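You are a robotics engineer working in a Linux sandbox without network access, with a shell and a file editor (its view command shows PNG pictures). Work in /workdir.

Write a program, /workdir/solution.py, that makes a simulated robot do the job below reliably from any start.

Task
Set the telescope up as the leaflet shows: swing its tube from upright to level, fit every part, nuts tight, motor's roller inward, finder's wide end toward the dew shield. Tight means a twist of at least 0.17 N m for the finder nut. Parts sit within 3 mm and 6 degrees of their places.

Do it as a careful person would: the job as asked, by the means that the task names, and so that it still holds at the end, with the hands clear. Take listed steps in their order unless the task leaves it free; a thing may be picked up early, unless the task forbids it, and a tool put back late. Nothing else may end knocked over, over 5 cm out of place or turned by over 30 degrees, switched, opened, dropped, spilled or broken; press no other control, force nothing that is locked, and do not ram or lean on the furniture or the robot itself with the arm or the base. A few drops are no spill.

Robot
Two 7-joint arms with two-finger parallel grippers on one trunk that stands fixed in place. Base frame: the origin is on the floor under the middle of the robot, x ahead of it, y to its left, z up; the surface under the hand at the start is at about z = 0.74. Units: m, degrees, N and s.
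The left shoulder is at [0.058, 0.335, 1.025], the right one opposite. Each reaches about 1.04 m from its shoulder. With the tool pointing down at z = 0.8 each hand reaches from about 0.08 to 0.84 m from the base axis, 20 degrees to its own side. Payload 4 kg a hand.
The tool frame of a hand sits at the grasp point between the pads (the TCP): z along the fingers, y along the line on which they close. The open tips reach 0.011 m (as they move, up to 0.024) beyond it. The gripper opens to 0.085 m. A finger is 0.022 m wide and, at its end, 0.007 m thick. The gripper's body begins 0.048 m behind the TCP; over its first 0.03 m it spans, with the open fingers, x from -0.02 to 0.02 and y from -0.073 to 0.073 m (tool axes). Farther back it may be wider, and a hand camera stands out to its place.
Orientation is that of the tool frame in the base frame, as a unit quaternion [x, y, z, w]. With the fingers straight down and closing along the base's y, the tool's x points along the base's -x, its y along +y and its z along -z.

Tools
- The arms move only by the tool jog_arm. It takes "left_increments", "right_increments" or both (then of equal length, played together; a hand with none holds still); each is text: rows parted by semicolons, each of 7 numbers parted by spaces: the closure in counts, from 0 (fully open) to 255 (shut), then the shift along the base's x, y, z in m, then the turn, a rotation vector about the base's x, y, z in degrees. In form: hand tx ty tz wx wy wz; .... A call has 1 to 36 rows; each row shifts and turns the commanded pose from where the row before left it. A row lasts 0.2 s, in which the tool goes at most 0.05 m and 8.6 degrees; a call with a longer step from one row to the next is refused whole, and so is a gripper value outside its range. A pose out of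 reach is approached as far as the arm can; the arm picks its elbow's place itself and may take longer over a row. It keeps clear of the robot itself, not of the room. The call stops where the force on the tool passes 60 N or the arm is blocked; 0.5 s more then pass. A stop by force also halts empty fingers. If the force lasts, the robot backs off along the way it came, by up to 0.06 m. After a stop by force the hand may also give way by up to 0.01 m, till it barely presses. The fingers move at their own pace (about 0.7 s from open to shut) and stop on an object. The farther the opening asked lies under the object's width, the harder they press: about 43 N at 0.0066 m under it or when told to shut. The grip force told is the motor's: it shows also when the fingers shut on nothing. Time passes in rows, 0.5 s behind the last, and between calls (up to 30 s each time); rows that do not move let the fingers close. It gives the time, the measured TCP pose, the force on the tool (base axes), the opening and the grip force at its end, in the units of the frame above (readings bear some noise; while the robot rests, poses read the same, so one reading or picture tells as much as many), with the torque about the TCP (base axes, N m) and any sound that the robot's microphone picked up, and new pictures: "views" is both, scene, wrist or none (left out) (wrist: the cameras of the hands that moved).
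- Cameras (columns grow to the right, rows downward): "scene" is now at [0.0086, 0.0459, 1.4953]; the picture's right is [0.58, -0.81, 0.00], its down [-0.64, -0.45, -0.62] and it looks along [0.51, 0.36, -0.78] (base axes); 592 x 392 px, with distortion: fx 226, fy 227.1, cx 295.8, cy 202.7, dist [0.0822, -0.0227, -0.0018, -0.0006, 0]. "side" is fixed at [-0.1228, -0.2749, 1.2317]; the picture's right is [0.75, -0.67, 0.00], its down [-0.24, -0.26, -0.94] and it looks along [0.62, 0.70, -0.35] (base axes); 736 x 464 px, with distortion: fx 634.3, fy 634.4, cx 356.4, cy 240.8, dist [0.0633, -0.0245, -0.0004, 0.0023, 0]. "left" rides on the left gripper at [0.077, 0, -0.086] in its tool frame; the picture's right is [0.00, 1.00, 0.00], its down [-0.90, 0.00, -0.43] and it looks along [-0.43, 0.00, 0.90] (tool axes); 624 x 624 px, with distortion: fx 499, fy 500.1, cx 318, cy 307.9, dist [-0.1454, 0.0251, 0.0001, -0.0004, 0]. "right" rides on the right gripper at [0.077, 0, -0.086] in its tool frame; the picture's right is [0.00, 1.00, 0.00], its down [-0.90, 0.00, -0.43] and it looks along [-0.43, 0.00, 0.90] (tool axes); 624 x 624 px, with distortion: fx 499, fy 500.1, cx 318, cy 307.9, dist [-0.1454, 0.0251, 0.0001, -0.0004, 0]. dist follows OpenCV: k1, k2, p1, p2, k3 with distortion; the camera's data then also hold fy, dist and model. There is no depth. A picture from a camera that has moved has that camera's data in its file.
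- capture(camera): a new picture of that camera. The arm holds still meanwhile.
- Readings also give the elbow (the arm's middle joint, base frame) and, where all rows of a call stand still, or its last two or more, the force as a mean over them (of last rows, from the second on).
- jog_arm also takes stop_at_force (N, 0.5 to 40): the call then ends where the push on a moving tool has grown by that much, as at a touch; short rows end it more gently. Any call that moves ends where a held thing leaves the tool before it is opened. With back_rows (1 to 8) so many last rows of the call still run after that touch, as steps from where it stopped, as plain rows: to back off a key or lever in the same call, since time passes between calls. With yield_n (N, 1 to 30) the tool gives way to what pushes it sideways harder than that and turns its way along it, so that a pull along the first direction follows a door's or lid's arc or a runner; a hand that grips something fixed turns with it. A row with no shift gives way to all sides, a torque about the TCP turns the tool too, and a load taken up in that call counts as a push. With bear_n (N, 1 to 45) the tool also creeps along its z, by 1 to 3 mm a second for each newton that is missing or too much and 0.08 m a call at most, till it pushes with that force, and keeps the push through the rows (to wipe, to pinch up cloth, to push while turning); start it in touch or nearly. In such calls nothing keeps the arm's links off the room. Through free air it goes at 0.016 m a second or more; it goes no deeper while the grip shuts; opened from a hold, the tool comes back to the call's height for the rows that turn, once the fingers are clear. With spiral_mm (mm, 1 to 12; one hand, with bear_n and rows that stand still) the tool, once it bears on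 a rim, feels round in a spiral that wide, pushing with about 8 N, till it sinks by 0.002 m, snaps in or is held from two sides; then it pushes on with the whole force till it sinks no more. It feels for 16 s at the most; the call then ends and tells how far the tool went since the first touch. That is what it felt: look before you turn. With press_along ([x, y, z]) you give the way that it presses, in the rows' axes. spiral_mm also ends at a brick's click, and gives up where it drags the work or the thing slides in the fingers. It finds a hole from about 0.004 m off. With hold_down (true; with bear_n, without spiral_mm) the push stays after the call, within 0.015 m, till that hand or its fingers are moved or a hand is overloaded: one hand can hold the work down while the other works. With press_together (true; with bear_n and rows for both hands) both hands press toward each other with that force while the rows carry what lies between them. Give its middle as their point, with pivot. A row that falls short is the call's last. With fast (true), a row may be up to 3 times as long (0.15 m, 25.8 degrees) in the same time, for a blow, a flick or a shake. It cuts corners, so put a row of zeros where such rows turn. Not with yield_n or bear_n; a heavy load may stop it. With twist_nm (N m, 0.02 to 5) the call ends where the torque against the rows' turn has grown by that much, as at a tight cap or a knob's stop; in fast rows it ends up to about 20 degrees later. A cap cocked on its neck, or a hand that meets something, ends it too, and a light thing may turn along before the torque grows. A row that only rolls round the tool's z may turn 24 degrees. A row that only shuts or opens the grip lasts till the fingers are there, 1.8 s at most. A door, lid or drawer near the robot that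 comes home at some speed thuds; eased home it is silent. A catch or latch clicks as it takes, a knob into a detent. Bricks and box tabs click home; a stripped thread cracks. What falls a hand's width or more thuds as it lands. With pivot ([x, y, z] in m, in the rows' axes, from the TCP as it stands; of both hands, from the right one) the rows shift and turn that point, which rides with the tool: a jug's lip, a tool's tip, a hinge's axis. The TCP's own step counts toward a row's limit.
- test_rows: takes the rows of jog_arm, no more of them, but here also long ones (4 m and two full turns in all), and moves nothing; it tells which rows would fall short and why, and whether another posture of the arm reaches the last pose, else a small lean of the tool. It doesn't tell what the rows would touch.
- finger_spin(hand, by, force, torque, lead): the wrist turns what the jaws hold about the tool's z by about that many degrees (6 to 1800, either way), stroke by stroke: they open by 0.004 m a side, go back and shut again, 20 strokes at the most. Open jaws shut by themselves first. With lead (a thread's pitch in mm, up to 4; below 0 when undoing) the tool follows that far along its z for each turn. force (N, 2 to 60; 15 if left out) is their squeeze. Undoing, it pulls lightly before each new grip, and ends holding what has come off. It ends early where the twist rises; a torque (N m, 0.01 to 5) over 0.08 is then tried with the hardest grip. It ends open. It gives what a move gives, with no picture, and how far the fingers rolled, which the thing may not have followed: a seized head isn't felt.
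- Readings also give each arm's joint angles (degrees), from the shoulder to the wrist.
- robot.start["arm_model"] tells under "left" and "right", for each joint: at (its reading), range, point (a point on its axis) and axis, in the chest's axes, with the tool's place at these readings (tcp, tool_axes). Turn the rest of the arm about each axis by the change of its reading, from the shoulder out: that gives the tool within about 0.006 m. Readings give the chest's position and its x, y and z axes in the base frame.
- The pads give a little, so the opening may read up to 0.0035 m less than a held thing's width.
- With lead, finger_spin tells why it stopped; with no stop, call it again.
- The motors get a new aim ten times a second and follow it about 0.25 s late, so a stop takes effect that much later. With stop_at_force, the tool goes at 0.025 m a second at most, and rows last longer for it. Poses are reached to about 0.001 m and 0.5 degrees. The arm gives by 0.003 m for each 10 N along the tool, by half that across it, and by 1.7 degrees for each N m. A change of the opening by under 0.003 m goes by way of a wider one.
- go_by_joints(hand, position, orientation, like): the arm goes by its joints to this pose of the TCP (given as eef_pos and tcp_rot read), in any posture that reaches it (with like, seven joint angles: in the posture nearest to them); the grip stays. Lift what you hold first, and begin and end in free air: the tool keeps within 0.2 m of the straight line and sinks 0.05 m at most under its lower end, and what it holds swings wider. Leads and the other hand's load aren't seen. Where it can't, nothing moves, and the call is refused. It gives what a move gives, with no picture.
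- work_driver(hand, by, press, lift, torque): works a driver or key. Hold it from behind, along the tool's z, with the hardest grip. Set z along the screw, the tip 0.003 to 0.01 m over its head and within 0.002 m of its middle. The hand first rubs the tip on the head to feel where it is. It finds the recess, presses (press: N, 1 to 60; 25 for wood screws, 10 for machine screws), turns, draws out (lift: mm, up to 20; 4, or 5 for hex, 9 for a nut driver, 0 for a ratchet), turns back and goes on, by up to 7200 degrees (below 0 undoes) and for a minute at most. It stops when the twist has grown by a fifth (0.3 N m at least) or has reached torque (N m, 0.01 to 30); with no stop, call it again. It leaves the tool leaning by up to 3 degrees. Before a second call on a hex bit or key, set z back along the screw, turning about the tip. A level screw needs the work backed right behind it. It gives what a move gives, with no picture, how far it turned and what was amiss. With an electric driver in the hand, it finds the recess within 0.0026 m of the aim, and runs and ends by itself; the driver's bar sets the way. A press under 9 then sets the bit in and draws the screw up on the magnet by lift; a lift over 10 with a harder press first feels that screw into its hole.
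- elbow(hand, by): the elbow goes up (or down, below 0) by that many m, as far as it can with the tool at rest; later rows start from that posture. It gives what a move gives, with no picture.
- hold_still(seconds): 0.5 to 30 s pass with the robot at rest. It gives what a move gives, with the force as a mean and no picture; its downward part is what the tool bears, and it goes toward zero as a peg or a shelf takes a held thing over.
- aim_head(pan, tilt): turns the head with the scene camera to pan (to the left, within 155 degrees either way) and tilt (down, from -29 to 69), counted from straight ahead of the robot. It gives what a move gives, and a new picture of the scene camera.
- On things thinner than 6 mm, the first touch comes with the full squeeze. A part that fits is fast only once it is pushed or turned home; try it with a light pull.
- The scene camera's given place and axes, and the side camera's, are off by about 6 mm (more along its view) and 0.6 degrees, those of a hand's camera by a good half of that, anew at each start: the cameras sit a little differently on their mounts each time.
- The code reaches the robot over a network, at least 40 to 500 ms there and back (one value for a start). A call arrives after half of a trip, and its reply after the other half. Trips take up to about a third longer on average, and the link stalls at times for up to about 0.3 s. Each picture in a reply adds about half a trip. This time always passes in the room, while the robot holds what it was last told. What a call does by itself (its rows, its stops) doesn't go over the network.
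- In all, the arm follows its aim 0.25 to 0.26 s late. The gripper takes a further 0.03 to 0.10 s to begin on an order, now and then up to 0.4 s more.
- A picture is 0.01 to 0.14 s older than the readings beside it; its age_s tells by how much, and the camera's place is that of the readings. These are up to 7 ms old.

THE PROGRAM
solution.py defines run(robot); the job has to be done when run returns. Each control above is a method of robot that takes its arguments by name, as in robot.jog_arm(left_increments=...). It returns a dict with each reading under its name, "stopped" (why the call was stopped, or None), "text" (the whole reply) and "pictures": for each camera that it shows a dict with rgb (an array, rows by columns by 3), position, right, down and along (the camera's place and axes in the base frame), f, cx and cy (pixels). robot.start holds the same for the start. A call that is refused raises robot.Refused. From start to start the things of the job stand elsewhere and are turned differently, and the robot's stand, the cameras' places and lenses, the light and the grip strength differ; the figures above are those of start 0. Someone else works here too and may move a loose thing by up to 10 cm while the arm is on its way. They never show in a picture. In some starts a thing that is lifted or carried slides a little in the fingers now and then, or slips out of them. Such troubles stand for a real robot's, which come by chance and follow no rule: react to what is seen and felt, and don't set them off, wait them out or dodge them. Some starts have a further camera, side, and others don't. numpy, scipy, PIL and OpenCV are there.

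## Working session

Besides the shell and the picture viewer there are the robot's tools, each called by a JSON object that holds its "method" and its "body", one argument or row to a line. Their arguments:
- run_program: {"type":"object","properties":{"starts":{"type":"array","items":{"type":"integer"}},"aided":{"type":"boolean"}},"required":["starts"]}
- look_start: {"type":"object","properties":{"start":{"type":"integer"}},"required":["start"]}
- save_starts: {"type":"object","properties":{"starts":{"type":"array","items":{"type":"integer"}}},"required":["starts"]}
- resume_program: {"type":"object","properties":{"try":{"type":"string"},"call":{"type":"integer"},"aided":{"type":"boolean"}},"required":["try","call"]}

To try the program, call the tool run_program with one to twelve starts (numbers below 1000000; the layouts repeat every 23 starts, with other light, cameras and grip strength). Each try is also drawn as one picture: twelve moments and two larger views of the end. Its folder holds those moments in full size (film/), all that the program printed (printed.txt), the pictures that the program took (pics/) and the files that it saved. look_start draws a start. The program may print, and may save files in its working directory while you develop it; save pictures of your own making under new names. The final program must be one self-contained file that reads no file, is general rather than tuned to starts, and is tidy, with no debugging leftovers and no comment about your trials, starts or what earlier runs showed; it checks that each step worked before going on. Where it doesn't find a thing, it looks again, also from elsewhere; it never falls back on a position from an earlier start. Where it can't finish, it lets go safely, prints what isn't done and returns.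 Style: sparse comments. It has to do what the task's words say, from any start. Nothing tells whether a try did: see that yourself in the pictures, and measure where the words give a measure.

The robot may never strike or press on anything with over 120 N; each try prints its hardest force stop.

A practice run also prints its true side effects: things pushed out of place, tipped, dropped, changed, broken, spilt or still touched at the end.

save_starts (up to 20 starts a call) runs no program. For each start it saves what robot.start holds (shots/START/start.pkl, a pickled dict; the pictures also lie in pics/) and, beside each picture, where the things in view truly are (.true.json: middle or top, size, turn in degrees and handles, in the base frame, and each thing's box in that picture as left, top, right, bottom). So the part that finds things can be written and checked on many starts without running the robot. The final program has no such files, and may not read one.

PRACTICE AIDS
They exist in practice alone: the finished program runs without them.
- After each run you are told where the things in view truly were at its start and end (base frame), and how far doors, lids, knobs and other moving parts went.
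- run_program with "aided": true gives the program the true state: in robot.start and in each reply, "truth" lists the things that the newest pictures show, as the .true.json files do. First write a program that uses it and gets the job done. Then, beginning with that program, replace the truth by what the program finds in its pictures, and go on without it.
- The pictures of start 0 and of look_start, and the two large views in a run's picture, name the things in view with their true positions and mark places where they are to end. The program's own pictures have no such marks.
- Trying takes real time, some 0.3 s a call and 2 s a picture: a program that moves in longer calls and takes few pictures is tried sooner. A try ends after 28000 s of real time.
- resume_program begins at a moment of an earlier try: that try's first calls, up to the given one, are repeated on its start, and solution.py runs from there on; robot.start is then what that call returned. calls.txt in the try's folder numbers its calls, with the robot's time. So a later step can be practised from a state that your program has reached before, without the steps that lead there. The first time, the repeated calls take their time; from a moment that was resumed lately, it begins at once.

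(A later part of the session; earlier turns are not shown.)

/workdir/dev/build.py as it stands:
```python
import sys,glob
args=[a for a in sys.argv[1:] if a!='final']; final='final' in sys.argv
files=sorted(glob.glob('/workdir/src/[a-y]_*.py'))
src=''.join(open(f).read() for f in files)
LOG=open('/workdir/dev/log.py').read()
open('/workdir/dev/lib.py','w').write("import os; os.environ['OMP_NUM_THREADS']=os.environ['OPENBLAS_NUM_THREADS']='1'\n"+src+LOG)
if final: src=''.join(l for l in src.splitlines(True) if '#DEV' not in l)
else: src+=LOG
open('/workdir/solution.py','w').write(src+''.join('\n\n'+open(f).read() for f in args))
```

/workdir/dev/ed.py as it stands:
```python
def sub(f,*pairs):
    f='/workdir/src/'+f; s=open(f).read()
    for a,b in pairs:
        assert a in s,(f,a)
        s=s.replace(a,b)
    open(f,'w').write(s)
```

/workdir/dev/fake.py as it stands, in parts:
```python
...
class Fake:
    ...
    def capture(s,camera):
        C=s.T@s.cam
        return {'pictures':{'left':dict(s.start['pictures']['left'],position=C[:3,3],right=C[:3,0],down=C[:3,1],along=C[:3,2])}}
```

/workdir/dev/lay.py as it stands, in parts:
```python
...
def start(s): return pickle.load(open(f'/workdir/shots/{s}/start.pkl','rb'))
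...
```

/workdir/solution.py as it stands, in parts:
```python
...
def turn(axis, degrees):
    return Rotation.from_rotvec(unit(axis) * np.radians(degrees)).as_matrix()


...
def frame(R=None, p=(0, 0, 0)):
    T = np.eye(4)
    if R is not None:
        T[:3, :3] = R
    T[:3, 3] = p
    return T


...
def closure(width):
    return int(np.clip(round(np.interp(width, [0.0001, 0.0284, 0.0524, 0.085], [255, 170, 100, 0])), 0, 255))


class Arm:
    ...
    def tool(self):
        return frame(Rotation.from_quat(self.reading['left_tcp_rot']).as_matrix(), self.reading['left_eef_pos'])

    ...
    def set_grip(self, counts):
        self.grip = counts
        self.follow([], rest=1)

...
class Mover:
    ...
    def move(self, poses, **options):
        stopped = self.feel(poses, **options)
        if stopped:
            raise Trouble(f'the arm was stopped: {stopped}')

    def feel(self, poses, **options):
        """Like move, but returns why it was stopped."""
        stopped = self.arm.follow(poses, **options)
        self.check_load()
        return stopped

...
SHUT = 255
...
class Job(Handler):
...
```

```bash
cd /workdir; cat src/n_seek.py src/e_arm.py | grep -v '#DEV'; grep -n 'def edges' -A8 src/*.py; grep -n 'def force' -B2 -A4 src/*.py
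```

```text
# ---------------------------------------------------------------- keeping track of things

TABLE = 0.74
OVERVIEWS = ((0.52, 0.48), (0.52, 0.22), (0.5, 0.74), (0.5, -0.02))
# What to look at: a point in the stand's frame in mm, the distance, and the direction to the camera.
TILES = [((x, y, 0), 0.45, Z) for x, y in ((-110, -340), (130, -330), (130, -100), (130, 100), (130, 360), (-110, 330),
                                           (-110, 110), (-110, -110))]
SIDES = [((-30, -50, 50), 0.33, (-0.4, -0.6, 1)), ((-20, 50, 90), 0.33, (-0.45, 0.7, 1))]
CLOSE_UPS = [((-48, 110, 20), 0.22, (-0.6, 0.7, 1)), ((-48, -90, 30), 0.22, (-0.2, -0.7, 1))]
NOOKS = [((40, -110, 20), 0.3, (0, -0.9, 1)), ((40, 110, 20), 0.3, (0, 0.9, 1)), ((-30, 0, 20), 0.3, (-0.8, 0, 1)),
         ((130, 30, 0), 0.35, (0.3, -0.6, 1)), ((300, -100, 0), 0.45, Z), ((280, -400, 0), 0.45, Z), ((0, -520, 0), 0.45, Z),
         ((0, 480, 0), 0.45, Z)]


class Seeker(Mover):
    def blockers(self):
        """What may hide the stand."""
        part = self.held and self.held.part
        things = [thing for thing in self.scene.things(part) if thing[0] not in (STAND, TUBE)]
        return things + [(part.shape, self.arm.tool @ self.held.pose)] if part else things

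    def look_round(self, places, without=None):
        stand = self.scene.stand
        views = [self.look_at(apply(stand, np.array(point) * MM), distance, stand[:3, :3] @ unit(toward), without)
                 for point, distance, toward in places]
        return [view for view in views if view]

    def locate_stand(self):
        """Looks over the table until the stand shows; returns the pictures of it."""
        scene = self.scene
        for spot in OVERVIEWS:
            view = self.look_at(np.array([*spot, TABLE]), 0.6, unit([-0.35, -0.05, 1]))
            support, stand = find_stand(view, TABLE + BOARD_TOP * MM, scene.swing) if view else (0, None)
            if support > 0.5:
                scene.move_stand(stand, scene.swing)
                return [view] + self.look_round(SIDES)
        raise Trouble('the stand was not found')

    def calibrate(self, views):
        """Fits the stand and the camera's mount together."""
        scene, spread = self.scene, [0.01, 0.01, 0.005, 0.05, 2] + [0.004] * 3 + [0.008] * 3
        stand, swing, mount = fit_stand(views, scene.stand, scene.swing, spread, (8, 5, 3, 2, 1.3, 1), self.blockers())
        self.arm.mount.pose = self.arm.mount.pose @ mount
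        scene.move_stand(stand, swing)
        scene.ground = stand

    def survey(self):
        """Finds the stand, the leaflet and the parts."""
        scene = self.scene
        views = self.locate_stand() + self.look_round(TILES)
        self.calibrate(views)
        scene.leaflet = find_leaflet(scene.looks(views, table_only=True), scene.ground)
        unsure = []
        for part in sorted(scene.parts, key=lambda part: PLAINNESS.index(part.paint) - part.shape.reach * (part.shape is not FINDER)):
            found = sighting(scene, part, scene.looks(views, table_only=True))
            part.pose = found and found.pose
            if not found or found.score < 1.75 or part.pose[2, 2] < 0.997 or part.shape is MOTOR:
                unsure.append(part)
        self.calibrate(views + self.look_round(CLOSE_UPS))
        for part in unsure:
            if part.pose is None or not self.examine(part, []):
                self.seek(part)

    def study_stand(self, views, swing_spread=1):
        """Takes in small moves of the stand and the tube; False if the pictures do not show them there."""
        scene, blockers = self.scene, self.blockers()
        sigmas = (14, 9, 6, 4, 3, 2, 1.5) if swing_spread > 1 else (4, 3, 2, 1.5)
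        stand, swing, _ = fit_stand(views, scene.stand, scene.swing, [2 * MM, 2 * MM, 1e-6, 0.005, swing_spread] + [1e-6] * 6,
                                    sigmas, blockers)
        if stand_support(views, stand, swing, blockers, 2) < 0.48:
            return False
        change = difference(stand, scene.stand)
        size = np.linalg.norm(change[:3]) + 0.1 * abs(change[5])
        if abs(swing - scene.swing) < 1 or swing > 89:
            swing = 90 if swing > 89 else scene.swing
        scene.move_stand(nudged(scene.stand, change * size ** 2 / (size ** 2 + (0.7 * MM) ** 2)), swing)
        return True

    def check_stand(self):
        """Looks at the stand afresh, and for it if it is gone."""
        views = self.look_round(SIDES)
        if not self.study_stand(views, 5) and not self.study_stand(self.locate_stand(), 5):
            raise Trouble('the stand does not look as it should')
        self.study_stand(views)

    def close_ups(self, part, distance=0.25):
        middle = part.middle
        side = unit(np.cross(middle - self.kinematics.shoulder, Z))
        views = [self.look_at(middle, distance, unit(Z + 0.55 * s * side), part) for s in (1, -1)]
        return [view for view in views if view]

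    def examine(self, part, views):
        """Looks at the part from near by, adding to the views; False if it is not there after all."""
        near = self.close_ups(part)
        views += near
        found = sighting(self.scene, part, self.scene.looks(near or views, part), part.middle, 0.06, True)
        if found:
            part.pose = found.pose
        return bool(found)

    def seek(self, part):
        """Looks for the part, first round where it was last and then all over the table."""
        scene, places, views = self.scene, TILES + NOOKS, []
        if part.pose is not None:
            last = apply(inv(scene.stand), part.middle) / MM * [1, 1, 0]
            places = [(last, 0.4, Z)] + sorted(places, key=lambda place: np.linalg.norm(place[0] - last))
        for place in 2 * (places + SIDES):
            views = (views if place is not places[0] else []) + self.look_round([place], part)
            found = sighting(scene, part, scene.looks(views, part, table_only=True))
            if found:
                part.pose = found.pose
                if self.examine(part, views):
                    part.lost = False
                    return
        part.pose = None
        raise Lost(f'the {part.name} was not found')

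    def confirm(self, part):
        """Corrects the part's pose by a new picture; False if that does not show it there."""
        looks = self.scene.looks([self.arm.view()], part)
        starts = part.pose, best_matches(looks, part.shape, [part.pose], 3 * MM)[0][2]
        spread, sigmas = [4 * MM, 4 * MM, 0.5 * MM, 0.02, 0.02, 0.12], (12, 8, 5, 3, 2, 1.5)
        found = [Sighting(looks, part.shape, refined([looks[0].view], part.shape, T, spread, sigmas, looks[0].things), 2)
                 for T in starts]
        found = found[int(found[1].score > found[0].score + 0.1)]
        if found.plausible:
            part.pose = found.pose
        return found.plausible and not (part.shape is BATTERY and label_shows(looks, part.pose) < 0)

    def is_seated(self, part, rise=0.0, tolerance=2.8 * MM):
        """Whether pictures show the part this far short of its seat; if not, it is noted where it is, or as lost."""
        scene, views = self.scene, [self.arm.view()]
        inward, goal = scene.way_in(part), moved(scene.seat(part), -rise * scene.way_in(part))
        for shorts in ((0,), (0, 5 * MM, 11 * MM, 20 * MM)):
            looks = scene.looks(views, part)
            starts = [moved(goal, -short * inward) for short in shorts] + [part.pose] * (len(shorts) > 1)
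            spread = [3 * MM] * 3 + [0.1 if len(shorts) > 1 else 0.04] * 3
            found = max((Sighting(looks, part.shape, refined(views, part.shape, T, spread, (8, 5, 3, 2, 1.5), looks[0].things), 2)
                         for T in starts), key=lambda s: s.score)
            if found.plausible and part.sits_at(found.pose, goal, tolerance):
                part.pose = goal
                return True
            if len(shorts) == 1:
                views += self.close_ups(part)
                self.study_stand(views)
        part.pose, part.lost = (found.pose, False) if found.plausible else (part.pose, True)
        return False


# ---------------------------------------------------------------- the arm

class Trouble(Exception):
    """A step did not work."""


class Refusal(Trouble):
    """The robot would not make a call."""


class Dropped(Trouble):
    """The held part left the fingers."""


class Lost(Trouble):
    """A part is nowhere to be seen."""


class Kinematics:
    def __init__(self, start, side):
        model = start['arm_model'][side]
        chest = frame(np.array(start['chest axes'], float).T, start['chest position'])
        self.zero = np.radians(model['at'])
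        self.limits = np.radians(np.array(model['range']) + np.outer([8, 8, 8, 3, 8, 5, 8], [1, -1]))
        self.limits[3, 0] = np.radians(22)
        self.points, self.axes = apply(chest, model['point']), unit(np.array(model['axis']) @ chest[:3, :3].T)
        self.tool = chest @ frame(Rotation.from_matrix(np.array(model['tool_axes']).T).as_matrix(), model['tcp'])
        self.cross = np.array([np.cross(a, np.eye(3)).T for a in self.axes])
        self.shoulder = self.points[1]

    def chain(self, Q):
        """Joint points, joint axes and tool poses for rows of joint angles."""
        n = len(Q)
        R, t = np.tile(np.eye(3), (n, 1, 1)), np.zeros((n, 3))
        points, axes = np.empty((n, 7, 3)), np.empty((n, 7, 3))
        for j, K in enumerate(self.cross):
            points[:, j], axes[:, j] = R @ self.points[j] + t, R @ self.axes[j]
            a = (Q[:, j] - self.zero[j])[:, None, None]
            R = R @ (np.eye(3) + np.sin(a) * K + (1 - np.cos(a)) * (K @ K))
            t = points[:, j] - R @ self.points[j]
        tools = np.tile(np.eye(4), (n, 1, 1))
        tools[:, :3, :3], tools[:, :3, 3] = R @ self.tool[:3, :3], R @ self.tool[:3, 3] + t
        return points, axes, tools

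    def settle(self, T, Q, rounds=20):
        """From each row of Q, the joint angles that reach T with the third joint kept; and which do."""
        Q, free = np.array(Q, float), [0, 1, 3, 4, 5, 6]
        for _ in range(rounds):
            points, axes, tools = self.chain(Q)
            error = np.c_[T[:3, 3] - tools[:, :3, 3],
                          0.3 * Rotation.from_matrix(T[:3, :3] @ tools[:, :3, :3].transpose(0, 2, 1)).as_rotvec()]
            reached = np.abs(error).max(1) < 1e-4
            if reached.all():
                break
            J = np.concatenate([np.cross(axes, tools[:, None, :3, 3] - points), 0.3 * axes], 2)[:, free]
            step = np.linalg.solve(J @ J.transpose(0, 2, 1) + 1e-4 * np.eye(6), J @ error[..., None])[..., 0]
            Q[:, free] += step / np.maximum(1, np.abs(step).max(1, keepdims=True) / 0.7)
        return Q, reached

    def allowed(self, Q):
        return ((Q >= self.limits[:, 0]) & (Q <= self.limits[:, 1])).all(-1)

    def strain(self, Q):
        room = np.minimum(Q - self.limits[:, 0], self.limits[:, 1] - Q)
        straight_wrist = np.maximum(0, 1 - np.abs(Q[..., 5]) / 0.35)
        return (np.abs(Q[..., 2]) + 0.4 * np.abs(Q[..., 4]) + 1.5 * straight_wrist + (Q[..., 5] < 0)
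                + (np.maximum(0, 1 - room / 0.3) ** 2).sum(-1))

    def postures(self, T):
        """Joint angles that reach T with the elbow up, the easiest first."""
        wrist = T[:3, 3] - 0.31 * T[:3, 2] - self.shoulder
        reach = np.linalg.norm(wrist)
        if not 0.245 < reach < 0.73:
            return []
        bend = np.arccos(np.clip((reach ** 2 - 0.42 ** 2 - 0.314 ** 2) / (2 * 0.42 * 0.314), -1, 1))
        lean = np.arccos(wrist[2] / reach) - np.arcsin(0.314 * np.sin(bend) / reach)
        seeds = np.array([[-np.arctan2(wrist[1], wrist[0]), lean, swivel, bend, 0, 0.9, 0]
                          for swivel in (0, -0.5, 0.5, -1, 1)])
        _, axes, tools = self.chain(seeds)
        for seed, axis, tool in zip(seeds, axes, tools):
            x = align(T[:3, 2], tool[:3, 2]) @ T[:3, 0]
            seed[6] = np.arctan2(np.cross(tool[:3, 0], x) @ axis[6], tool[:3, 0] @ x)
        Q, reached = self.settle(T, seeds)
        Q = np.vstack([Q[reached], Q[reached] * [1, 1, 1, 1, 1, -1, 1] + np.pi * np.array([0, 0, 0, 0, 1, 0, 1])])
        Q = (Q + np.pi) % (2 * np.pi) - np.pi
        Q = Q[self.allowed(Q) & (np.abs(Q[:, 4]) < 2.1)]
        return list(Q[np.argsort(self.strain(Q))])

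    def near(self, T, q, swivels=(0,)):
        """The joint angles for T that continue from q with the first of these turns of the third joint that works, or None."""
        Q, reached = self.settle(T, q + np.outer(swivels, np.eye(7)[2]))
        return next(iter(Q[reached & self.allowed(Q) & (np.abs(Q - q).max(1) < 1.2)]), None)


def closure(width):
    return int(np.clip(round(np.interp(width, [0.0001, 0.0284, 0.0524, 0.085], [255, 170, 100, 0])), 0, 255))


class Arm:
    """The left arm's readings and plain moves. aim is the commanded pose, which the tool follows within a mm."""

    def __init__(self, robot):
        self.robot, self.reading = robot, dict(robot.start)
        self.kinematics = Kinematics(robot.start, 'left')
        self.mount = Mount()
        self.cameras = [inv(self.tool) @ View(robot.start['pictures']['left'], self.mount).given]
        self.camera = self.cameras[0]
        self.aim, self.grip = self.tool, closure(self.width)

    @property
    def tool(self):
        return frame(Rotation.from_quat(self.reading['left_tcp_rot']).as_matrix(), self.reading['left_eef_pos'])

    @property
    def joints(self):
        return np.radians(self.reading['left_joint angles'])

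    @property
    def width(self):
        return self.reading['left_width']

    @property
    def force(self):
        return np.array(self.reading['left_wrist_force'])

    @property
    def twist(self):
        """The torque against a right-hand turn about the tool's z."""
        return -self.tool[:3, 2] @ self.reading['left_torque']

    def call(self, control, aim=None, **arguments):
        """Makes a call that should end at the aim; returns why it was stopped, or None."""
        try:
            reply = getattr(self.robot, control)(**arguments)
        except self.robot.Refused as refusal:
            raise Refusal(f'{control} was refused: {refusal}')
        self.reading.update(reply)
        self.aim = self.tool if aim is None or reply['stopped'] or not close(aim, self.tool, 4 * MM, 1.5) else aim
        return reply['stopped']

    def follow(self, poses, pace=0.045, spin=8.4, rest=0, **options):
        rows, last = [], self.aim
        for T in poses:
            step = difference(T, last)
            n = int(max(1, np.ceil(np.linalg.norm(step[:3]) / pace), np.ceil(np.degrees(np.linalg.norm(step[3:])) / spin)))
            text = f'{self.grip} ' + ' '.join(f'{v / n:.6f}' for v in (*step[:3], *np.degrees(step[3:])))
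            rows += [(text, nudged(last, step * (i + 1) / n)) for i in range(n)]
            last = T
        rows += [(f'{self.grip} 0 0 0 0 0 0', last)] * rest
        for i in range(0, len(rows), 36):
            texts, aims = zip(*rows[i:i + 36])
            stopped = self.call('jog_arm', aims[-1], left_increments=';'.join(texts), **options)
            if stopped:
                return stopped
        return None

    def swing_to(self, T, q):
        try:
            return self.call('go_by_joints', T, hand='left', position=T[:3, 3].tolist(),
                             orientation=Rotation.from_matrix(T[:3, :3]).as_quat().tolist(), like=np.degrees(q).tolist())
        except Refusal:
            return self.follow([*self.kinematics.chain(joint_line(self.joints, q, 0.08))[2][1:-1], T])

    def set_grip(self, counts):
        self.grip = counts
        self.follow([], rest=1)

    def view(self):
        view = View(self.robot.capture(camera='left')['pictures']['left'], self.mount)
        self.cameras.append(inv(self.tool) @ view.given)
        self.camera = nudged(self.camera, np.median([difference(T, self.camera) for T in self.cameras], 0))
        view.tool = view.given @ inv(self.camera)
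        view.fingers = [(hand_shape(self.width), view.tool)]
        return view
src/a_geom.py:106:    def edges(self, eye, step):
src/a_geom.py-107-        return np.vstack([line_samples(step, *line) for line in self.lines])
src/a_geom.py-108-
src/a_geom.py-109-    def surface(self, step):
src/a_geom.py-110-        spans = [np.linspace(a, b, 2 + int((b - a) / step / 1.5))
src/a_geom.py-111-                 for a, b in zip(self.corners.min(0), self.corners.max(0))]
src/a_geom.py-112-        grid = np.stack(np.meshgrid(*spans), -1).reshape(-1, 3)
src/a_geom.py-113-        skin = grid[np.abs(self.distance(grid) + step / 2) <= step / 2 + 1e-9]
src/a_geom.py-114-        return np.vstack([self.corners, self.edges(None, step)[:, 0], skin])
--
src/a_geom.py:162:    def edges(self, eye, step):
src/a_geom.py-163-        found = [self.circle(r, h, step, side) for r, side in ((self.radius, 1), (self.bore, -1)) if r
src/a_geom.py-164-                 for h in (-self.half, self.half)]
src/a_geom.py-165-        o = (eye - self.middle) @ self.axes
src/a_geom.py-166-        spread = np.arccos(min(1, self.radius / (np.hypot(o[0], o[1]) + 1e-9)))
src/a_geom.py-167-        for a in np.arctan2(o[1], o[0]) + np.array([-spread, spread]) if spread else ():
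src/a_geom.py-168-            ends = [self.axes @ [self.radius * np.cos(a), self.radius * np.sin(a), h] + self.middle
src/a_geom.py-169-                    for h in (-self.half, self.half)]
src/a_geom.py-170-            found.append(line_samples(step, *ends, 0 * Z, 0 * Z))
--
src/a_geom.py:214:    def edges(self, eye, step):
src/a_geom.py-215-        """Edge samples seen from the eye: sharp points, tangents and where the rounded edge shows."""
src/a_geom.py-216-        found = [s.edges(eye, step) for s in self.solids]
src/a_geom.py-217-        rounding = np.repeat([s.rounding for s in self.solids], [len(f) for f in found])[:, None]
src/a_geom.py-218-        P, tangent, a, b = np.vstack(found).transpose(1, 0, 2)
src/a_geom.py-219-        facing_a, facing_b = (a * (eye - P)).sum(1, keepdims=True), (b * (eye - P)).sum(1, keepdims=True)
src/a_geom.py-220-        bulge = unit(np.where(facing_a * facing_b < 0, np.abs(facing_b) * a + np.abs(facing_a) * b, a + b))
src/a_geom.py-221-        return P, tangent, P + rounding * (bulge - a - b)
src/a_geom.py-222-
src/e_arm.py-123-
src/e_arm.py-124-    @property
src/e_arm.py:125:    def force(self):
src/e_arm.py-126-        return np.array(self.reading['left_wrist_force'])
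src/e_arm.py-127-
src/e_arm.py-128-    @property
src/e_arm.py-129-    def twist(self):
```

```bash
cd /workdir; python3 - <<'E'
import sys; sys.path.insert(0,'/workdir/dev')
from ed import sub
sub('src/e_arm.py',("""    @property
    def force(self):
        return np.array(self.reading['left_wrist_force'])

""","""    force = property(lambda self: np.array(self.reading['left_wrist_force']))  #DEV
"""))
E
sed -n 118,132p src/e_arm.py; python3 dev/build.py final; python3 /tmp/unused.py; cat src/a_geom.py | head -30
```

```text
        return np.radians(self.reading['left_joint angles'])

    @property
    def width(self):
        return self.reading['left_width']

    @property
    def force(self):
        return np.array(self.reading['left_wrist_force'])

    @property
    def twist(self):
        """The torque against a right-hand turn about the tool's z."""
        return -self.tool[:3, 2] @ self.reading['left_torque']

unused method Arm force
unused top run
arg unused edges eye
undefined []
longest 155
"""Assembles the telescope in the leaflet's order with the left arm and its hand camera."""
import functools
import itertools

import cv2
import numpy as np
from scipy.sparse.csgraph import dijkstra
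from scipy.spatial import ConvexHull, cKDTree
from scipy.spatial.transform import Rotation

MM = 1e-3
X, Y, Z = np.eye(3)


# ---------------------------------------------------------------- geometry

def unit(v):
    v = np.asarray(v, float)
    return v / (np.linalg.norm(v, axis=-1, keepdims=True) + 1e-12)


def turn(axis, degrees):
    return Rotation.from_rotvec(unit(axis) * np.radians(degrees)).as_matrix()


def rotvec(R):
    return Rotation.from_matrix(R[:3, :3]).as_rotvec()


def angle_between(a, b):Traceback (most recent call last):
  File "<stdin>", line 3, in <module>
  File "/workdir/dev/ed.py", line 2, in sub
    f='/workdir/src/'+f; s=open(f).read()
                           ~~~~^^^
FileNotFoundError: [Errno 2] No such file or directory: '/workdir/src/src/e_arm.py'
```

```bash
cd /workdir; python3 - <<'E'
import sys; sys.path.insert(0,'/workdir/dev')
from ed import sub
sub('e_arm.py',("""    @property
    def force(self):
        return np.array(self.reading['left_wrist_force'])

""","""    force = property(lambda self: np.array(self.reading['left_wrist_force']))  #DEV
"""))
E
python3 dev/build.py final; python3 /tmp/unused.py; grep -n 'def width' -A8 solution.py
```

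```text
unused top run
arg unused edges eye
undefined []
longest 155
638:    def width(self):
639-        return self.reading['left_width']
640-
641-    @property
642-    def twist(self):
643-        """The torque against a right-hand turn about the tool's z."""
644-        return -self.tool[:3, 2] @ self.reading['left_torque']
645-
646-    def call(self, control, aim=None, **arguments):
```

{"method": "run_program", "body": {
  "starts": [41,42,43,44,45]
}}

```text
start 41: the program ran to its end; ended at 1255 s after 472 calls; force stops 0; side effects: none; picture: runs/030_start41/film.png
truly, at the start (base frame, m): roller motor middle [0.39, 0.706, 0.77], turned -73.0 degrees; battery pack middle [0.452, 0.94, 0.762], turned -102.0 degrees; keypad middle [0.714, 0.664, 0.751], turned -118.0 degrees; blue eyepiece middle [0.592, 0.231, 0.778], turned -163.0 degrees; green eyepiece middle [0.529, 0.242, 0.775], turned -4.0 degrees; red eyepiece middle [0.372, 0.347, 0.782], turned 33.0 degrees; barlow lens middle [0.398, 0.124, 0.76], turned -178.0 degrees; counterweight middle [0.708, 0.453, 0.751], turned -114.0 degrees; dew shield middle [0.62, 0.825, 0.781], turned -2.0 degrees; finder bracket middle [0.395, 0.482, 0.764], turned -75.0 degrees; finder scope middle [0.579, 0.938, 0.763], turned 2.0 degrees; finder nut middle [0.428, 0.624, 0.756], turned -137.0 degrees; finder nut middle [0.436, 0.368, 0.756], turned -114.0 degrees; telescope tube middle [0.588, 0.562, 0.956], turned to -0.0 degrees (shut 0.0, open 90.0); telescope stand middle [0.55, 0.56, 0.857], turned -90.0 degrees; telescope board middle [0.505, 0.56, 0.75], turned -90.0 degrees
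truly, at the end (base frame, m): roller motor middle [0.519, 0.613, 0.949], turned -90.0 degrees; battery pack middle [0.502, 0.688, 0.784], turned 90.0 degrees; keypad middle [0.502, 0.554, 0.778], turned -90.0 degrees; blue eyepiece middle [0.502, 0.49, 0.798], turned 17.0 degrees; green eyepiece middle [0.502, 0.432, 0.795], turned 116.0 degrees; red eyepiece middle [0.589, 0.705, 1.043], turned -72.0 degrees; barlow lens middle [0.589, 0.705, 1.002], turned -20.0 degrees; counterweight middle [0.59, 0.465, 0.988], turned 36.0 degrees; dew shield middle [0.59, 0.406, 0.949], turned -1.0 degrees; finder bracket middle [0.589, 0.561, 0.994], turned -90.0 degrees; finder scope middle [0.59, 0.565, 1.02], turned -90.0 degrees; finder nut middle [0.59, 0.512, 0.992], turned -157.0 degrees; finder nut middle [0.59, 0.608, 0.992], turned 61.0 degrees; telescope tube middle [0.587, 0.553, 0.951], turned to 89.9 degrees (shut 0.0, open 90.0)
truly, parts that move: telescope tube turns from 0 (shut) to 90 (open) degrees: -0 at the start, -0 to 90 on the way, 89.9 at the end
The telescope is set up.

start 42: the program ran to its end; ended at 1386 s after 497 calls; force stops 0; side effects: none; picture: runs/030_start42/film.png
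truly, at the start (base frame, m): roller motor middle [0.418, 0.609, 0.77], turned -154.0 degrees; battery pack middle [0.408, 0.684, 0.766], turned 115.0 degrees; keypad middle [0.404, 0.54, 0.76], turned -83.0 degrees; blue eyepiece middle [0.452, 0.129, 0.778], turned -132.0 degrees; green eyepiece middle [0.547, -0.051, 0.758], turned 1.0 degrees; red eyepiece middle [0.591, 0.143, 0.782], turned 12.0 degrees; barlow lens middle [0.713, 0.242, 0.77], turned -22.0 degrees; counterweight middle [0.383, 0.09, 0.76], turned 114.0 degrees; dew shield middle [0.62, 0.625, 0.781], turned -6.0 degrees; finder bracket middle [0.358, 0.271, 0.764], turned 57.0 degrees; finder scope middle [0.529, 0.681, 0.772], turned 84.0 degrees; finder nut middle [0.334, 0.429, 0.749], turned -64.0 degrees; finder nut middle [0.658, 0.1, 0.756], turned -158.0 degrees; telescope tube middle [0.588, 0.362, 0.956], turned to -0.0 degrees (shut 0.0, open 90.0); telescope stand middle [0.55, 0.36, 0.857], turned -90.0 degrees; telescope board middle [0.505, 0.36, 0.75], turned -90.0 degrees
truly, at the end (base frame, m): roller motor middle [0.518, 0.413, 0.949], turned -90.0 degrees; battery pack middle [0.502, 0.488, 0.784], turned 91.0 degrees; keypad middle [0.502, 0.354, 0.778], turned 90.0 degrees; blue eyepiece middle [0.502, 0.29, 0.798], turned 168.0 degrees; green eyepiece middle [0.502, 0.232, 0.795], turned -138.0 degrees; red eyepiece middle [0.591, 0.506, 1.042], turned -49.0 degrees; barlow lens middle [0.59, 0.506, 1.001], turned -36.0 degrees; counterweight middle [0.59, 0.265, 0.989], turned 25.0 degrees; dew shield middle [0.59, 0.206, 0.949], turned -87.0 degrees; finder bracket middle [0.591, 0.361, 0.994], turned -90.0 degrees; finder scope middle [0.59, 0.365, 1.02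], turned -90.0 degrees; finder nut middle [0.59, 0.408, 0.992], turned 78.0 degrees; finder nut middle [0.59, 0.312, 0.993], turned 46.0 degrees; telescope tube middle [0.587, 0.353, 0.951], turned to 89.6 degrees (shut 0.0, open 90.0)
truly, parts that move: telescope tube turns from 0 (shut) to 90 (open) degrees: -0 at the start, -0 to 90 on the way, 89.6 at the end
The telescope is set up.

start 43: the program ran to its end; ended at 2277 s after 1332 calls; force stops 0; side effects: none; picture: runs/030_start43/film.png
truly, at the start (base frame, m): roller motor middle [0.306, 0.415, 0.77], turned -10.0 degrees; battery pack middle [0.302, 0.748, 0.762], turned 144.0 degrees; keypad middle [0.288, 0.499, 0.76], turned 96.0 degrees; blue eyepiece middle [0.649, 0.379, 0.769], turned -153.0 degrees; green eyepiece middle [0.273, 0.317, 0.775], turned -172.0 degrees; red eyepiece middle [0.295, 0.203, 0.782], turned -42.0 degrees; barlow lens middle [0.339, 0.007, 0.779], turned 81.0 degrees; counterweight middle [0.467, -0.009, 0.757], turned 75.0 degrees; dew shield middle [0.52, 0.625, 0.781], turned 1.0 degrees; finder bracket middle [0.247, 0.027, 0.764], turned -76.0 degrees; finder scope middle [0.426, 0.664, 0.772], turned 38.0 degrees; finder nut middle [0.517, 0.062, 0.756], turned 17.0 degrees; finder nut middle [0.371, 0.128, 0.756], turned 12.0 degrees; telescope tube middle [0.488, 0.362, 0.956], turned to -0.0 degrees (shut 0.0, open 90.0); telescope stand middle [0.45, 0.36, 0.857], turned -90.0 degrees; telescope board middle [0.405, 0.36, 0.75], turned -90.0 degrees
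truly, at the end (base frame, m): roller motor middle [0.419, 0.414, 0.949], turned -91.0 degrees; battery pack middle [0.403, 0.489, 0.784], turned -90.0 degrees; keypad middle [0.403, 0.355, 0.778], turned -91.0 degrees; blue eyepiece middle [0.402, 0.291, 0.798], turned 102.0 degrees; green eyepiece middle [0.402, 0.233, 0.795], turned 159.0 degrees; red eyepiece middle [0.492, 0.506, 1.043], turned -132.0 degrees; barlow lens middle [0.492, 0.506, 1.002], turned 52.0 degrees; counterweight middle [0.491, 0.265, 0.988], turned -120.0 degrees; dew shield middle [0.49, 0.206, 0.948], turned -79.0 degrees; finder bracket middle [0.491, 0.361, 0.994], turned 90.0 degrees; finder scope middle [0.492, 0.365, 1.02], turned -90.0 degrees; finder nut middle [0.49, 0.313, 0.993], turned 149.0 degrees; finder nut middle [0.491, 0.409, 0.992], turned 68.0 degrees; telescope tube middle [0.488, 0.354, 0.951], turned to 89.9 degrees (shut 0.0, open 90.0)
truly, parts that move: telescope tube turns from 0 (shut) to 90 (open) degrees: -0 at the start, -0 to 90 on the way, 89.9 at the end
The telescope is set up.

start 44: the program ran to its end; ended at 1274 s after 503 calls; force stops 0; side effects: none; picture: runs/030_start44/film.png
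truly, at the start (base frame, m): roller motor middle [0.301, 0.697, 0.77], turned -79.0 degrees; battery pack middle [0.383, 0.744, 0.766], turned -58.0 degrees; keypad middle [0.339, 0.496, 0.76], turned -143.0 degrees; blue eyepiece middle [0.718, 0.183, 0.769], turned 33.0 degrees; green eyepiece middle [0.582, 0.078, 0.775], turned 142.0 degrees; red eyepiece middle [0.415, 0.139, 0.782], turned -17.0 degrees; barlow lens middle [0.31, 0.148, 0.779], turned -162.0 degrees; counterweight middle [0.703, 0.336, 0.751], turned -157.0 degrees; dew shield middle [0.57, 0.675, 0.781], turned -7.0 degrees; finder bracket middle [0.349, 0.255, 0.764], turned -67.0 degrees; finder scope middle [0.511, 0.703, 0.772], turned 92.0 degrees; finder nut middle [0.514, 0.103, 0.756], turned -77.0 degrees; finder nut middle [0.278, 0.392, 0.747], turned -176.0 degrees; telescope tube middle [0.537, 0.412, 0.956], turned to -0.0 degrees (shut 0.0, open 90.0); telescope stand middle [0.5, 0.41, 0.857], turned -90.0 degrees; yellow lead middle [0.613, -0.048, 0.743]
truly, at the end (base frame, m): roller motor middle [0.468, 0.463, 0.949], turned -90.0 degrees; battery pack middle [0.452, 0.538, 0.784], turned -90.0 degrees; keypad middle [0.452, 0.404, 0.778], turned -91.0 degrees; blue eyepiece middle [0.452, 0.341, 0.798], turned -177.0 degrees; green eyepiece middle [0.452, 0.283, 0.795], turned -11.0 degrees; red eyepiece middle [0.541, 0.556, 1.043], turned -109.0 degrees; barlow lens middle [0.54, 0.556, 1.002], turned 31.0 degrees; counterweight middle [0.539, 0.315, 0.988], turned 129.0 degrees; dew shield middle [0.54, 0.256, 0.948], turned -79.0 degrees; finder bracket middle [0.54, 0.411, 0.994], turned 90.0 degrees; finder scope middle [0.54, 0.415, 1.02], turned -90.0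 degrees; finder nut middle [0.54, 0.458, 0.992], turned -55.0 degrees; finder nut middle [0.54, 0.362, 0.993], turned 26.0 degrees; telescope tube middle [0.537, 0.403, 0.951], turned to 89.9 degrees (shut 0.0, open 90.0)
truly, parts that move: telescope tube turns from 0 (shut) to 90 (open) degrees: -0 at the start, -0 to 90 on the way, 89.9 at the end
Trying again: the fingers did not get round the finder bracket.
The telescope is set up.

start 45: the program ran to its end; ended at 1546 s after 584 calls; force stops 0; side effects: none; picture: runs/030_start45/film.png
truly, at the start (base frame, m): roller motor middle [0.504, 0.885, 0.767], turned 177.0 degrees; battery pack middle [0.337, 0.59, 0.766], turned -35.0 degrees; keypad middle [0.327, 0.354, 0.76], turned 63.0 degrees; blue eyepiece middle [0.535, 0.264, 0.778], turned -46.0 degrees; green eyepiece middle [0.504, 0.102, 0.766], turned 26.0 degrees; red eyepiece middle [0.688, 0.294, 0.758], turned 93.0 degrees; barlow lens middle [0.38, 0.169, 0.779], turned -170.0 degrees; counterweight middle [0.402, 0.107, 0.751], turned 23.0 degrees; dew shield middle [0.57, 0.775, 0.781], turned -2.0 degrees; finder bracket middle [0.345, 0.48, 0.764], turned -90.0 degrees; finder scope middle [0.33, 0.728, 0.772], turned -63.0 degrees; finder nut middle [0.674, 0.486, 0.747], turned 174.0 degrees; finder nut middle [0.678, 0.389, 0.747], turned -119.0 degrees; telescope tube middle [0.537, 0.512, 0.956], turned to -0.0 degrees (shut 0.0, open 90.0); telescope stand middle [0.5, 0.51, 0.857], turned -90.0 degrees; yellow lead middle [0.613, 0.052, 0.743]
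truly, at the end (base frame, m): roller motor middle [0.469, 0.563, 0.949], turned -90.0 degrees; battery pack middle [0.453, 0.638, 0.784], turned -90.0 degrees; keypad middle [0.452, 0.505, 0.778], turned -90.0 degrees; blue eyepiece middle [0.452, 0.44, 0.798], turned 119.0 degrees; green eyepiece middle [0.452, 0.382, 0.795], turned -154.0 degrees; red eyepiece middle [0.541, 0.655, 1.043], turned 118.0 degrees; barlow lens middle [0.54, 0.655, 1.002], turned 101.0 degrees; counterweight middle [0.54, 0.415, 0.988], turned 112.0 degrees; dew shield middle [0.54, 0.356, 0.948], turned -72.0 degrees; finder bracket middle [0.54, 0.51, 0.994], turned -90.0 degrees; finder scope middle [0.54, 0.515, 1.02], turned -90.0 degrees; finder nut middle [0.54, 0.558, 0.992], turned 149.0 degrees; finder nut middle [0.54, 0.462, 0.992], turned -81.0 degrees; telescope tube middle [0.538, 0.504, 0.951], turned to 89.9 degrees (shut 0.0, open 90.0)
truly, parts that move: telescope tube turns from 0 (shut) to 90 (open) degrees: -0 at the start, -0 to 90 on the way, 89.9 at the end
Trying again: the fingers did not get round the battery pack.
The telescope is set up.
```

```bash
cd /workdir; ls runs/030_start43; head -c 1500 runs/030_start43/calls.txt; echo; grep -n finger_spin runs/030_start43/calls.txt | cut -c1-250; cat runs/030_start43/printed.txt
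```

```text
calls.txt
film
film.png
pics
printed.txt
solution.py
1 2.3 s jog_arm
2 7.0 s jog_arm
3 11.0 s go_by_joints
4 11.1 s capture
5 14.6 s jog_arm
6 21.2 s go_by_joints
7 21.4 s capture
8 23.6 s jog_arm
9 29.4 s go_by_joints
10 29.6 s capture
11 31.3 s jog_arm
12 37.2 s go_by_joints
13 38.8 s jog_arm
14 39.0 s capture
15 41.4 s go_by_joints
16 41.6 s capture
17 46.3 s go_by_joints
18 46.4 s capture
19 49.1 s jog_arm
20 56.0 s go_by_joints
21 57.4 s jog_arm
22 57.5 s capture
23 62.1 s go_by_joints
24 62.2 s capture
25 64.9 s go_by_joints
26 65.1 s capture
27 67.4 s go_by_joints
28 67.6 s capture
29 70.8 s go_by_joints
30 70.9 s capture
31 95.7 s jog_arm
32 101.6 s go_by_joints
33 104.3 s jog_arm
34 104.5 s capture
35 108.0 s jog_arm
36 114.0 s go_by_joints
37 115.9 s jog_arm
38 116.0 s capture
39 121.8 s jog_arm
40 125.7 s go_by_joints
41 127.5 s jog_arm
42 127.7 s capture
43 131.5 s go_by_joints
44 131.7 s capture
45 135.6 s jog_arm
46 139.4 s go_by_joints
47 143.2 s go_by_joints
48 144.8 s jog_arm
49 145.0 s capture
50 148.7 s jog_arm
51 154.9 s go_by_joints
52 161.0 s go_by_joints
53 163.7 s jog_arm
54 163.9 s capture
55 171.1 s go_by_joints
56 175.3 s go_by_joints
57 177.1 s jog_arm
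58 177.3 s capture
59 181.5 s go_by_joints
60 181.6 s capture
61 185.0 s jog_arm
62 189.4 s jog_arm
63 192.6 s go_by_joints
64 195.3 s jog_arm
65 195.4 s capture
66 196.5 s jog_arm
67 200.6 s jog_arm
68 200.8 s capture
69 202.3 s jog_arm
70 203.3 s jog_arm
71 204.6 s jog_arm
72 204.7 s capture
73 214.7 s jog_arm
74 220.4 s go_by_joints
75 225.8 s go_by
319:319 731.5 s finger_spin
320:320 792.9 s finger_spin
321:321 845.6 s finger_spin
796:796 1462.4 s finger_spin
797:797 1525.7 s finger_spin
798:798 1592.2 s finger_spin
The telescope is set up.
```

View /workdir/runs/030_start43/film.png

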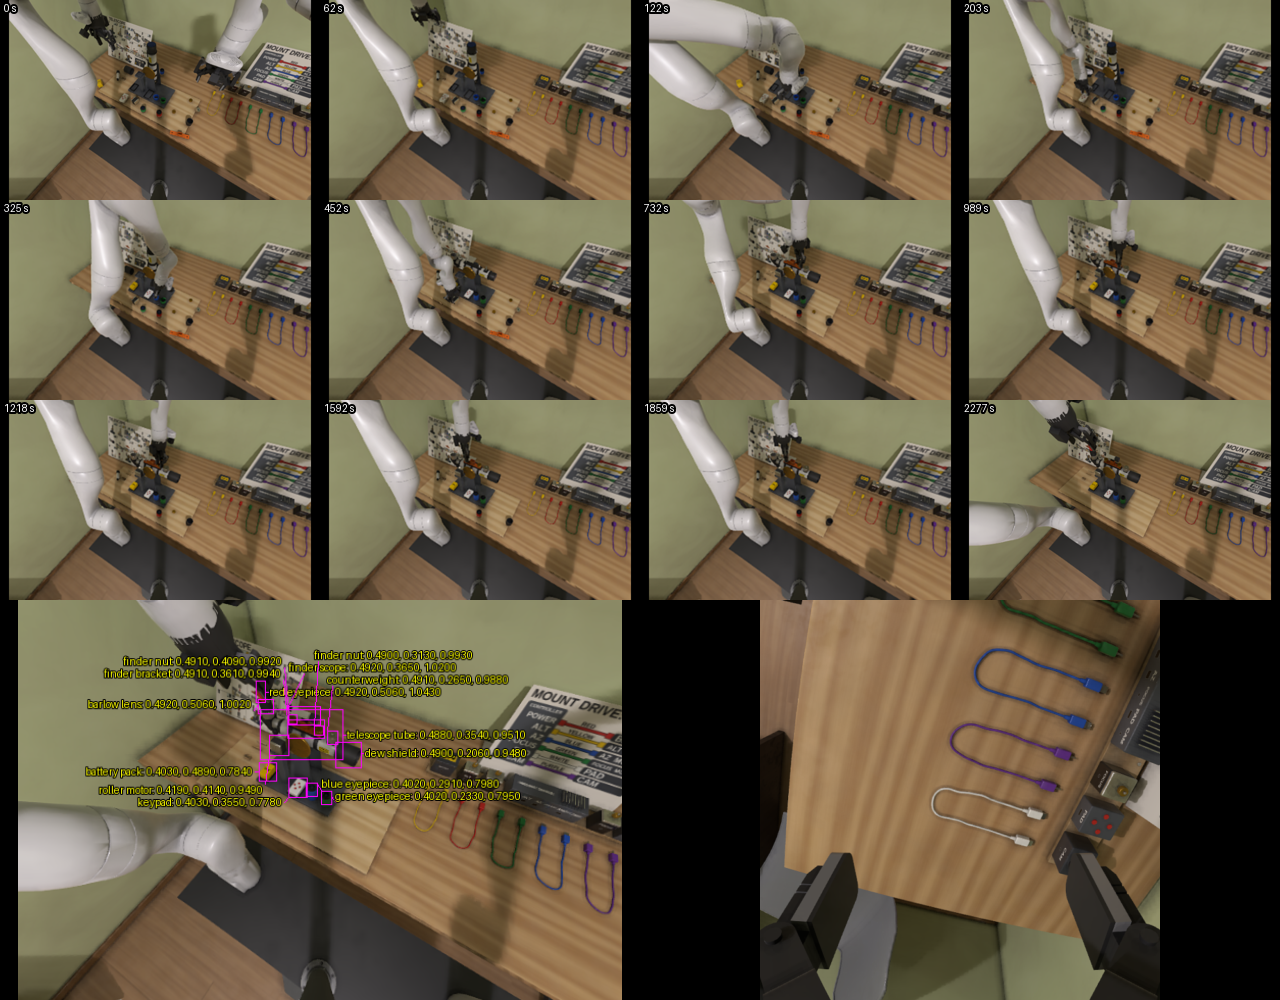

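```bash
cd /workdir; sed -n '318,326p;745,770p' runs/030_start43/calls.txt | tr '\n' ';'; echo; sed -n '796,803p;1222,1245p' runs/030_start43/calls.txt | tr '\n' ';'; echo; for s in 41 42 44 45; do echo $s; awk '/finger_spin/{printf "%s@%s ",$1,$2; f=1; next} f&&/capture/{printf "| end %s@%s\n",$1,$2; f=0}' runs/030_start$s/calls.txt; done; cat dev/res.py
```

```text
318 662.1 s jog_arm;319 731.5 s finger_spin;320 792.9 s finger_spin;321 845.6 s finger_spin;322 847.1 s jog_arm;323 848.4 s jog_arm;324 849.5 s jog_arm;325 850.5 s jog_arm;326 851.6 s jog_arm;745 1328.4 s jog_arm;746 1329.5 s jog_arm;747 1330.5 s jog_arm;748 1331.6 s jog_arm;749 1332.7 s jog_arm;750 1333.8 s jog_arm;751 1334.9 s jog_arm;752 1335.9 s jog_arm;753 1337.0 s jog_arm;754 1337.9 s jog_arm;755 1338.8 s jog_arm;756 1340.7 s jog_arm;757 1341.7 s jog_arm;758 1341.9 s capture;759 1345.5 s go_by_joints;760 1346.9 s jog_arm;761 1347.1 s capture;762 1349.9 s go_by_joints;763 1352.2 s go_by_joints;764 1352.4 s capture;765 1357.4 s jog_arm;766 1361.7 s go_by_joints;767 1363.6 s jog_arm;768 1363.7 s capture;769 1364.8 s jog_arm;770 1368.8 s jog_arm;
796 1462.4 s finger_spin;797 1525.7 s finger_spin;798 1592.2 s finger_spin;799 1593.7 s jog_arm;800 1594.7 s jog_arm;801 1595.8 s jog_arm;802 1596.9 s jog_arm;803 1598.0 s jog_arm;1222 2072.2 s jog_arm;1223 2073.3 s jog_arm;1224 2074.3 s jog_arm;1225 2075.4 s jog_arm;1226 2076.5 s jog_arm;1227 2077.6 s jog_arm;1228 2078.6 s jog_arm;1229 2079.7 s jog_arm;1230 2080.8 s jog_arm;1231 2081.6 s jog_arm;1232 2082.5 s jog_arm;1233 2084.4 s jog_arm;1234 2085.4 s jog_arm;1235 2085.6 s capture;1236 2088.2 s jog_arm;1237 2091.5 s go_by_joints;1238 2093.2 s jog_arm;1239 2094.3 s jog_arm;1240 2094.4 s capture;1241 2095.6 s jog_arm;1242 2099.7 s jog_arm;1243 2099.8 s capture;1244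 2101.3 s jog_arm;1245 2102.3 s jog_arm;
41
311@674.8 312@733.8 313@797.4 | end 328@812.6
358@933.4 359@992.9 360@1058.2 | end 374@1073.8
42
326@760.8 327@820.2 328@885.8 | end 343@903.7
378@1040.3 379@1100.0 380@1163.2 | end 396@1182.3
44
316@664.3 317@724.4 318@778.6 | end 338@799.3
374@928.0 375@989.2 376@1043.5 | end 396@1063.6
45
356@825.5 357@887.1 358@940.2 | end 389@978.4
418@1098.8 419@1158.2 420@1210.9 | end 463@1267.5
"""res.py folder tag [code]: builds solution.py that resumes from the dumped state; prints the call number"""
import sys,pickle,subprocess,base64
folder,tag=sys.argv[1:3]; code=sys.argv[3] if len(sys.argv)>3 else 'job.assemble()'
S=pickle.load(open(f'/workdir/runs/{folder}/states.pkl','rb'))
d=S[int(tag) if tag.isdigit() else tag]
calls=[l.split() for l in open(f'/workdir/runs/{folder}/calls.txt') if l.split() and l.split()[0].isdigit()]
n=max(int(c[0]) for c in calls if float(c[1])<=d['time']+0.06)
open('/tmp/run_res.py','w').write(f'''
def run(robot):
    import pickle,base64
    d=pickle.loads(base64.b64decode({base64.b64encode(pickle.dumps(d))!r}))
    class R:
        def __getattr__(s,k): return getattr(robot,k)
    r=R(); r.start=dict(robot.start); r.start.update(robot.hold_still(seconds=0.5)); r.start['pictures']=robot.capture(camera='left')['pictures']
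    job=Job(r); s=job.scene; CLOCK[0]=job.arm; JOB[0]=job
    s.stand,s.ground,s.leaflet,s.swing=d['stand'],d['ground'],d['leaflet'],d['swing']
    for p,x in zip(s.parts,d['parts']): p.pose,p.fitted,p.handled,p.failed=x
    job.held=d['held'] and Held(s.parts[d['held'][0]],*d['held'][1:],s.parts[d['held'][0]].grips[0])
    a=job.arm; a.mount.pose=d['mount']; a.mount.woods=d['woods']; a.camera=d['camera']; a.cameras=[a.camera]*3
    if job.held: a.grip=SHUT
    scene=s; P={{p.name.split()[0] if p.name[0]!='f' else p.name.split()[1]:p for p in reversed(s.parts)}}
    try:
        {code}
    except Exception as trouble:
        import traceback; log('STOPPED', traceback.format_exc(), level=0 if not isinstance(trouble, Trouble) else 1); dump('END')
        print(f'Stopped: {{trouble}}.')
    job.stand_clear(); print('undone',job.undone())
''')
subprocess.run(['python3','/workdir/dev/build.py','/tmp/run_res.py']); print('call',n,'time',d['time'])
```

```bash
cd /workdir; cp solution.py /tmp/final_030.py; cat > /tmp/x.py <<'E'

def run(robot):
    class R:
        def __getattr__(s,k): return getattr(robot,k)
    r=R(); r.start=dict(robot.start); r.start.update(robot.hold_still(seconds=0.5)); r.start['pictures']=robot.capture(camera='left')['pictures']
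    job=Job(r); arm=job.arm; CLOCK[0]=arm
    opening=arm.width
    middle=arm.tool@frame(turn(Z,-30))
    print('z',arm.tool[:3,3],'opening',opening,'rest twist',arm.twist, [round(-arm.tool[:3,2]@robot.hold_still(seconds=0.5)['left_torque'],3) for _ in range(10)])
    stroke = [middle @ frame(turn(Z, degrees)) for degrees in np.linspace(-30, 30, 25)]
    for k in range(2):
        job.feel(stroke[:1], stop_at_force=6)
        arm.set_grip(SHUT)
        print('gf',arm.reading['left_gripper_force'],arm.width)
        tw=[]
        for T in stroke[1:]:
            job.move([T],rest=1); tw.append(arm.twist)
        print(' '.join(f'{100*t:.0f}' for t in tw))
        arm.set_grip(closure(opening))
    print(arm.reading['text'][:900])
E
python3 dev/build.py /tmp/x.py
```

```text
(no output)
```

{"method": "resume_program", "body": {
  "try": "030_start43",
  "call": 754
}}

```text
start 43: the program ran to its end; ended at 1412 s after 66 calls; force stops 0; side effects: none; picture: runs/031_start43/film.png
truly, at the start (base frame, m): roller motor middle [0.306, 0.415, 0.77], turned -10.0 degrees; battery pack middle [0.302, 0.748, 0.762], turned 144.0 degrees; keypad middle [0.288, 0.499, 0.76], turned 96.0 degrees; blue eyepiece middle [0.649, 0.379, 0.769], turned -153.0 degrees; green eyepiece middle [0.273, 0.317, 0.775], turned -172.0 degrees; red eyepiece middle [0.295, 0.203, 0.782], turned -42.0 degrees; barlow lens middle [0.339, 0.007, 0.779], turned 81.0 degrees; counterweight middle [0.467, -0.009, 0.757], turned 75.0 degrees; dew shield middle [0.52, 0.625, 0.781], turned 1.0 degrees; finder bracket middle [0.247, 0.027, 0.764], turned -76.0 degrees; finder scope middle [0.426, 0.664, 0.772], turned 38.0 degrees; finder nut middle [0.517,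 0.062, 0.756], turned 17.0 degrees; finder nut middle [0.371, 0.128, 0.756], turned 12.0 degrees; telescope tube middle [0.488, 0.362, 0.956], turned to -0.0 degrees (shut 0.0, open 90.0); telescope stand middle [0.45, 0.36, 0.857], turned -90.0 degrees; telescope board middle [0.405, 0.36, 0.75], turned -90.0 degrees
truly, at the end (base frame, m): roller motor middle [0.419, 0.414, 0.949], turned -90.0 degrees; battery pack middle [0.403, 0.489, 0.784], turned -90.0 degrees; keypad middle [0.403, 0.355, 0.778], turned -91.0 degrees; blue eyepiece middle [0.402, 0.291, 0.798], turned 102.0 degrees; green eyepiece middle [0.402, 0.233, 0.795], turned 159.0 degrees; red eyepiece middle [0.295, 0.203, 0.782], turned -42.0 degrees; barlow lens middle [0.339, 0.007, 0.779], turned 81.0 degrees; counterweight middle [0.491, 0.265, 0.988], turned -120.0 degrees; dew shield middle [0.49, 0.206, 0.948], turned 11.0 degrees; finder bracket middle [0.491, 0.361, 0.994], turned 90.0 degrees; finder scope middle [0.426, 0.664, 0.772], turned 37.0 degrees; finder nut middle [0.49, 0.312, 0.992], turned 148.0 degrees; finder nut middle [0.371, 0.128, 0.756], turned 12.0 degrees; telescope tube middle [0.488, 0.354, 0.951], turned to 90.0 degrees (shut 0.0, open 90.0); telescope stand middle [0.45, 0.36, 0.857], turned -90.0 degrees; telescope board middle [0.405, 0.36, 0.75], turned -90.0 degrees
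truly, parts that move: telescope tube turns from 0 (shut) to 90 (open) degrees: -0 at the start, -0 to 90 on the way, 90 at the end
z [0.4893 0.3128 1.0177] opening 0.0308 rest twist 5.4440238193535744e-05 [np.float64(0.02), np.float64(-0.01), np.float64(-0.02), np.float64(-0.01), np.float64(0.0), np.float64(0.03), np.float64(0.02), np.float64(-0.02), np.float64(0.05), np.float64(0.02)]
gf 19.8 0.0247
19 15 11 11 8 7 8 3 2 10 22 23 19 17 16 10 11 6 8 3 -2 14 18 23
gf 20.3 0.0243
18 16 6 11 14 7 4 1 4 10 10 19 24 17 15 13 9 7 7 4 -0 9 17 23
time_s: 1411.5
left_eef_pos: [0.489, 0.312, 1.0175]
left_tcp_rot: [0.756, -0.655, -0.001, -0.002]
left_wrist_force: [0.3, -0.5, 0.1]
left_mean force: [0.38, 0.09, 0.23]
left_torque: [-0.01, -0.01, 0.0]
left_width: 0.031
left_gripper_force: 0.1
left_joint angles: [-26.0, 23.1, -41.1, 89.0, 15.8, 73.7, 64.5]
left_elbow: [0.2022, 0.4073, 1.4116]
right_eef_pos: [0.4827, -0.5329, 1.1908]
right_tcp_rot: [0.589, 0.808, 0.001, 0.0]
right_wrist_force: [-0.5, 0.2, 0.6]
right_mean force: [0.34, -0.08, -0.02]
right_torque: [0.02, -0.04, 0.01]
right_width: 0.0851
right_gripper_force: 0.0
right_joint angles: [-12.0, 24.0, 27.1, 50.9, -11.3, 107.2, 141.5]
right_elbow: [0.2266, -0.3713, 1.4048]
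left joints allow a turn about the tool's z of: [150.0, -260.0]
chest position: [-0.0001, -0.0001, 1.0247]
chest axes: [[1.0, 0.0, 0.0], [0.0, 1.0, 0.0], [0.0, 0.0, 1.0]]
head pan, tilt: [30.0, 59.8]
```

```bash
cd /workdir; python3 dev/build.py final; cmp solution.py /tmp/final_030.py && echo same
```

```text
same
```

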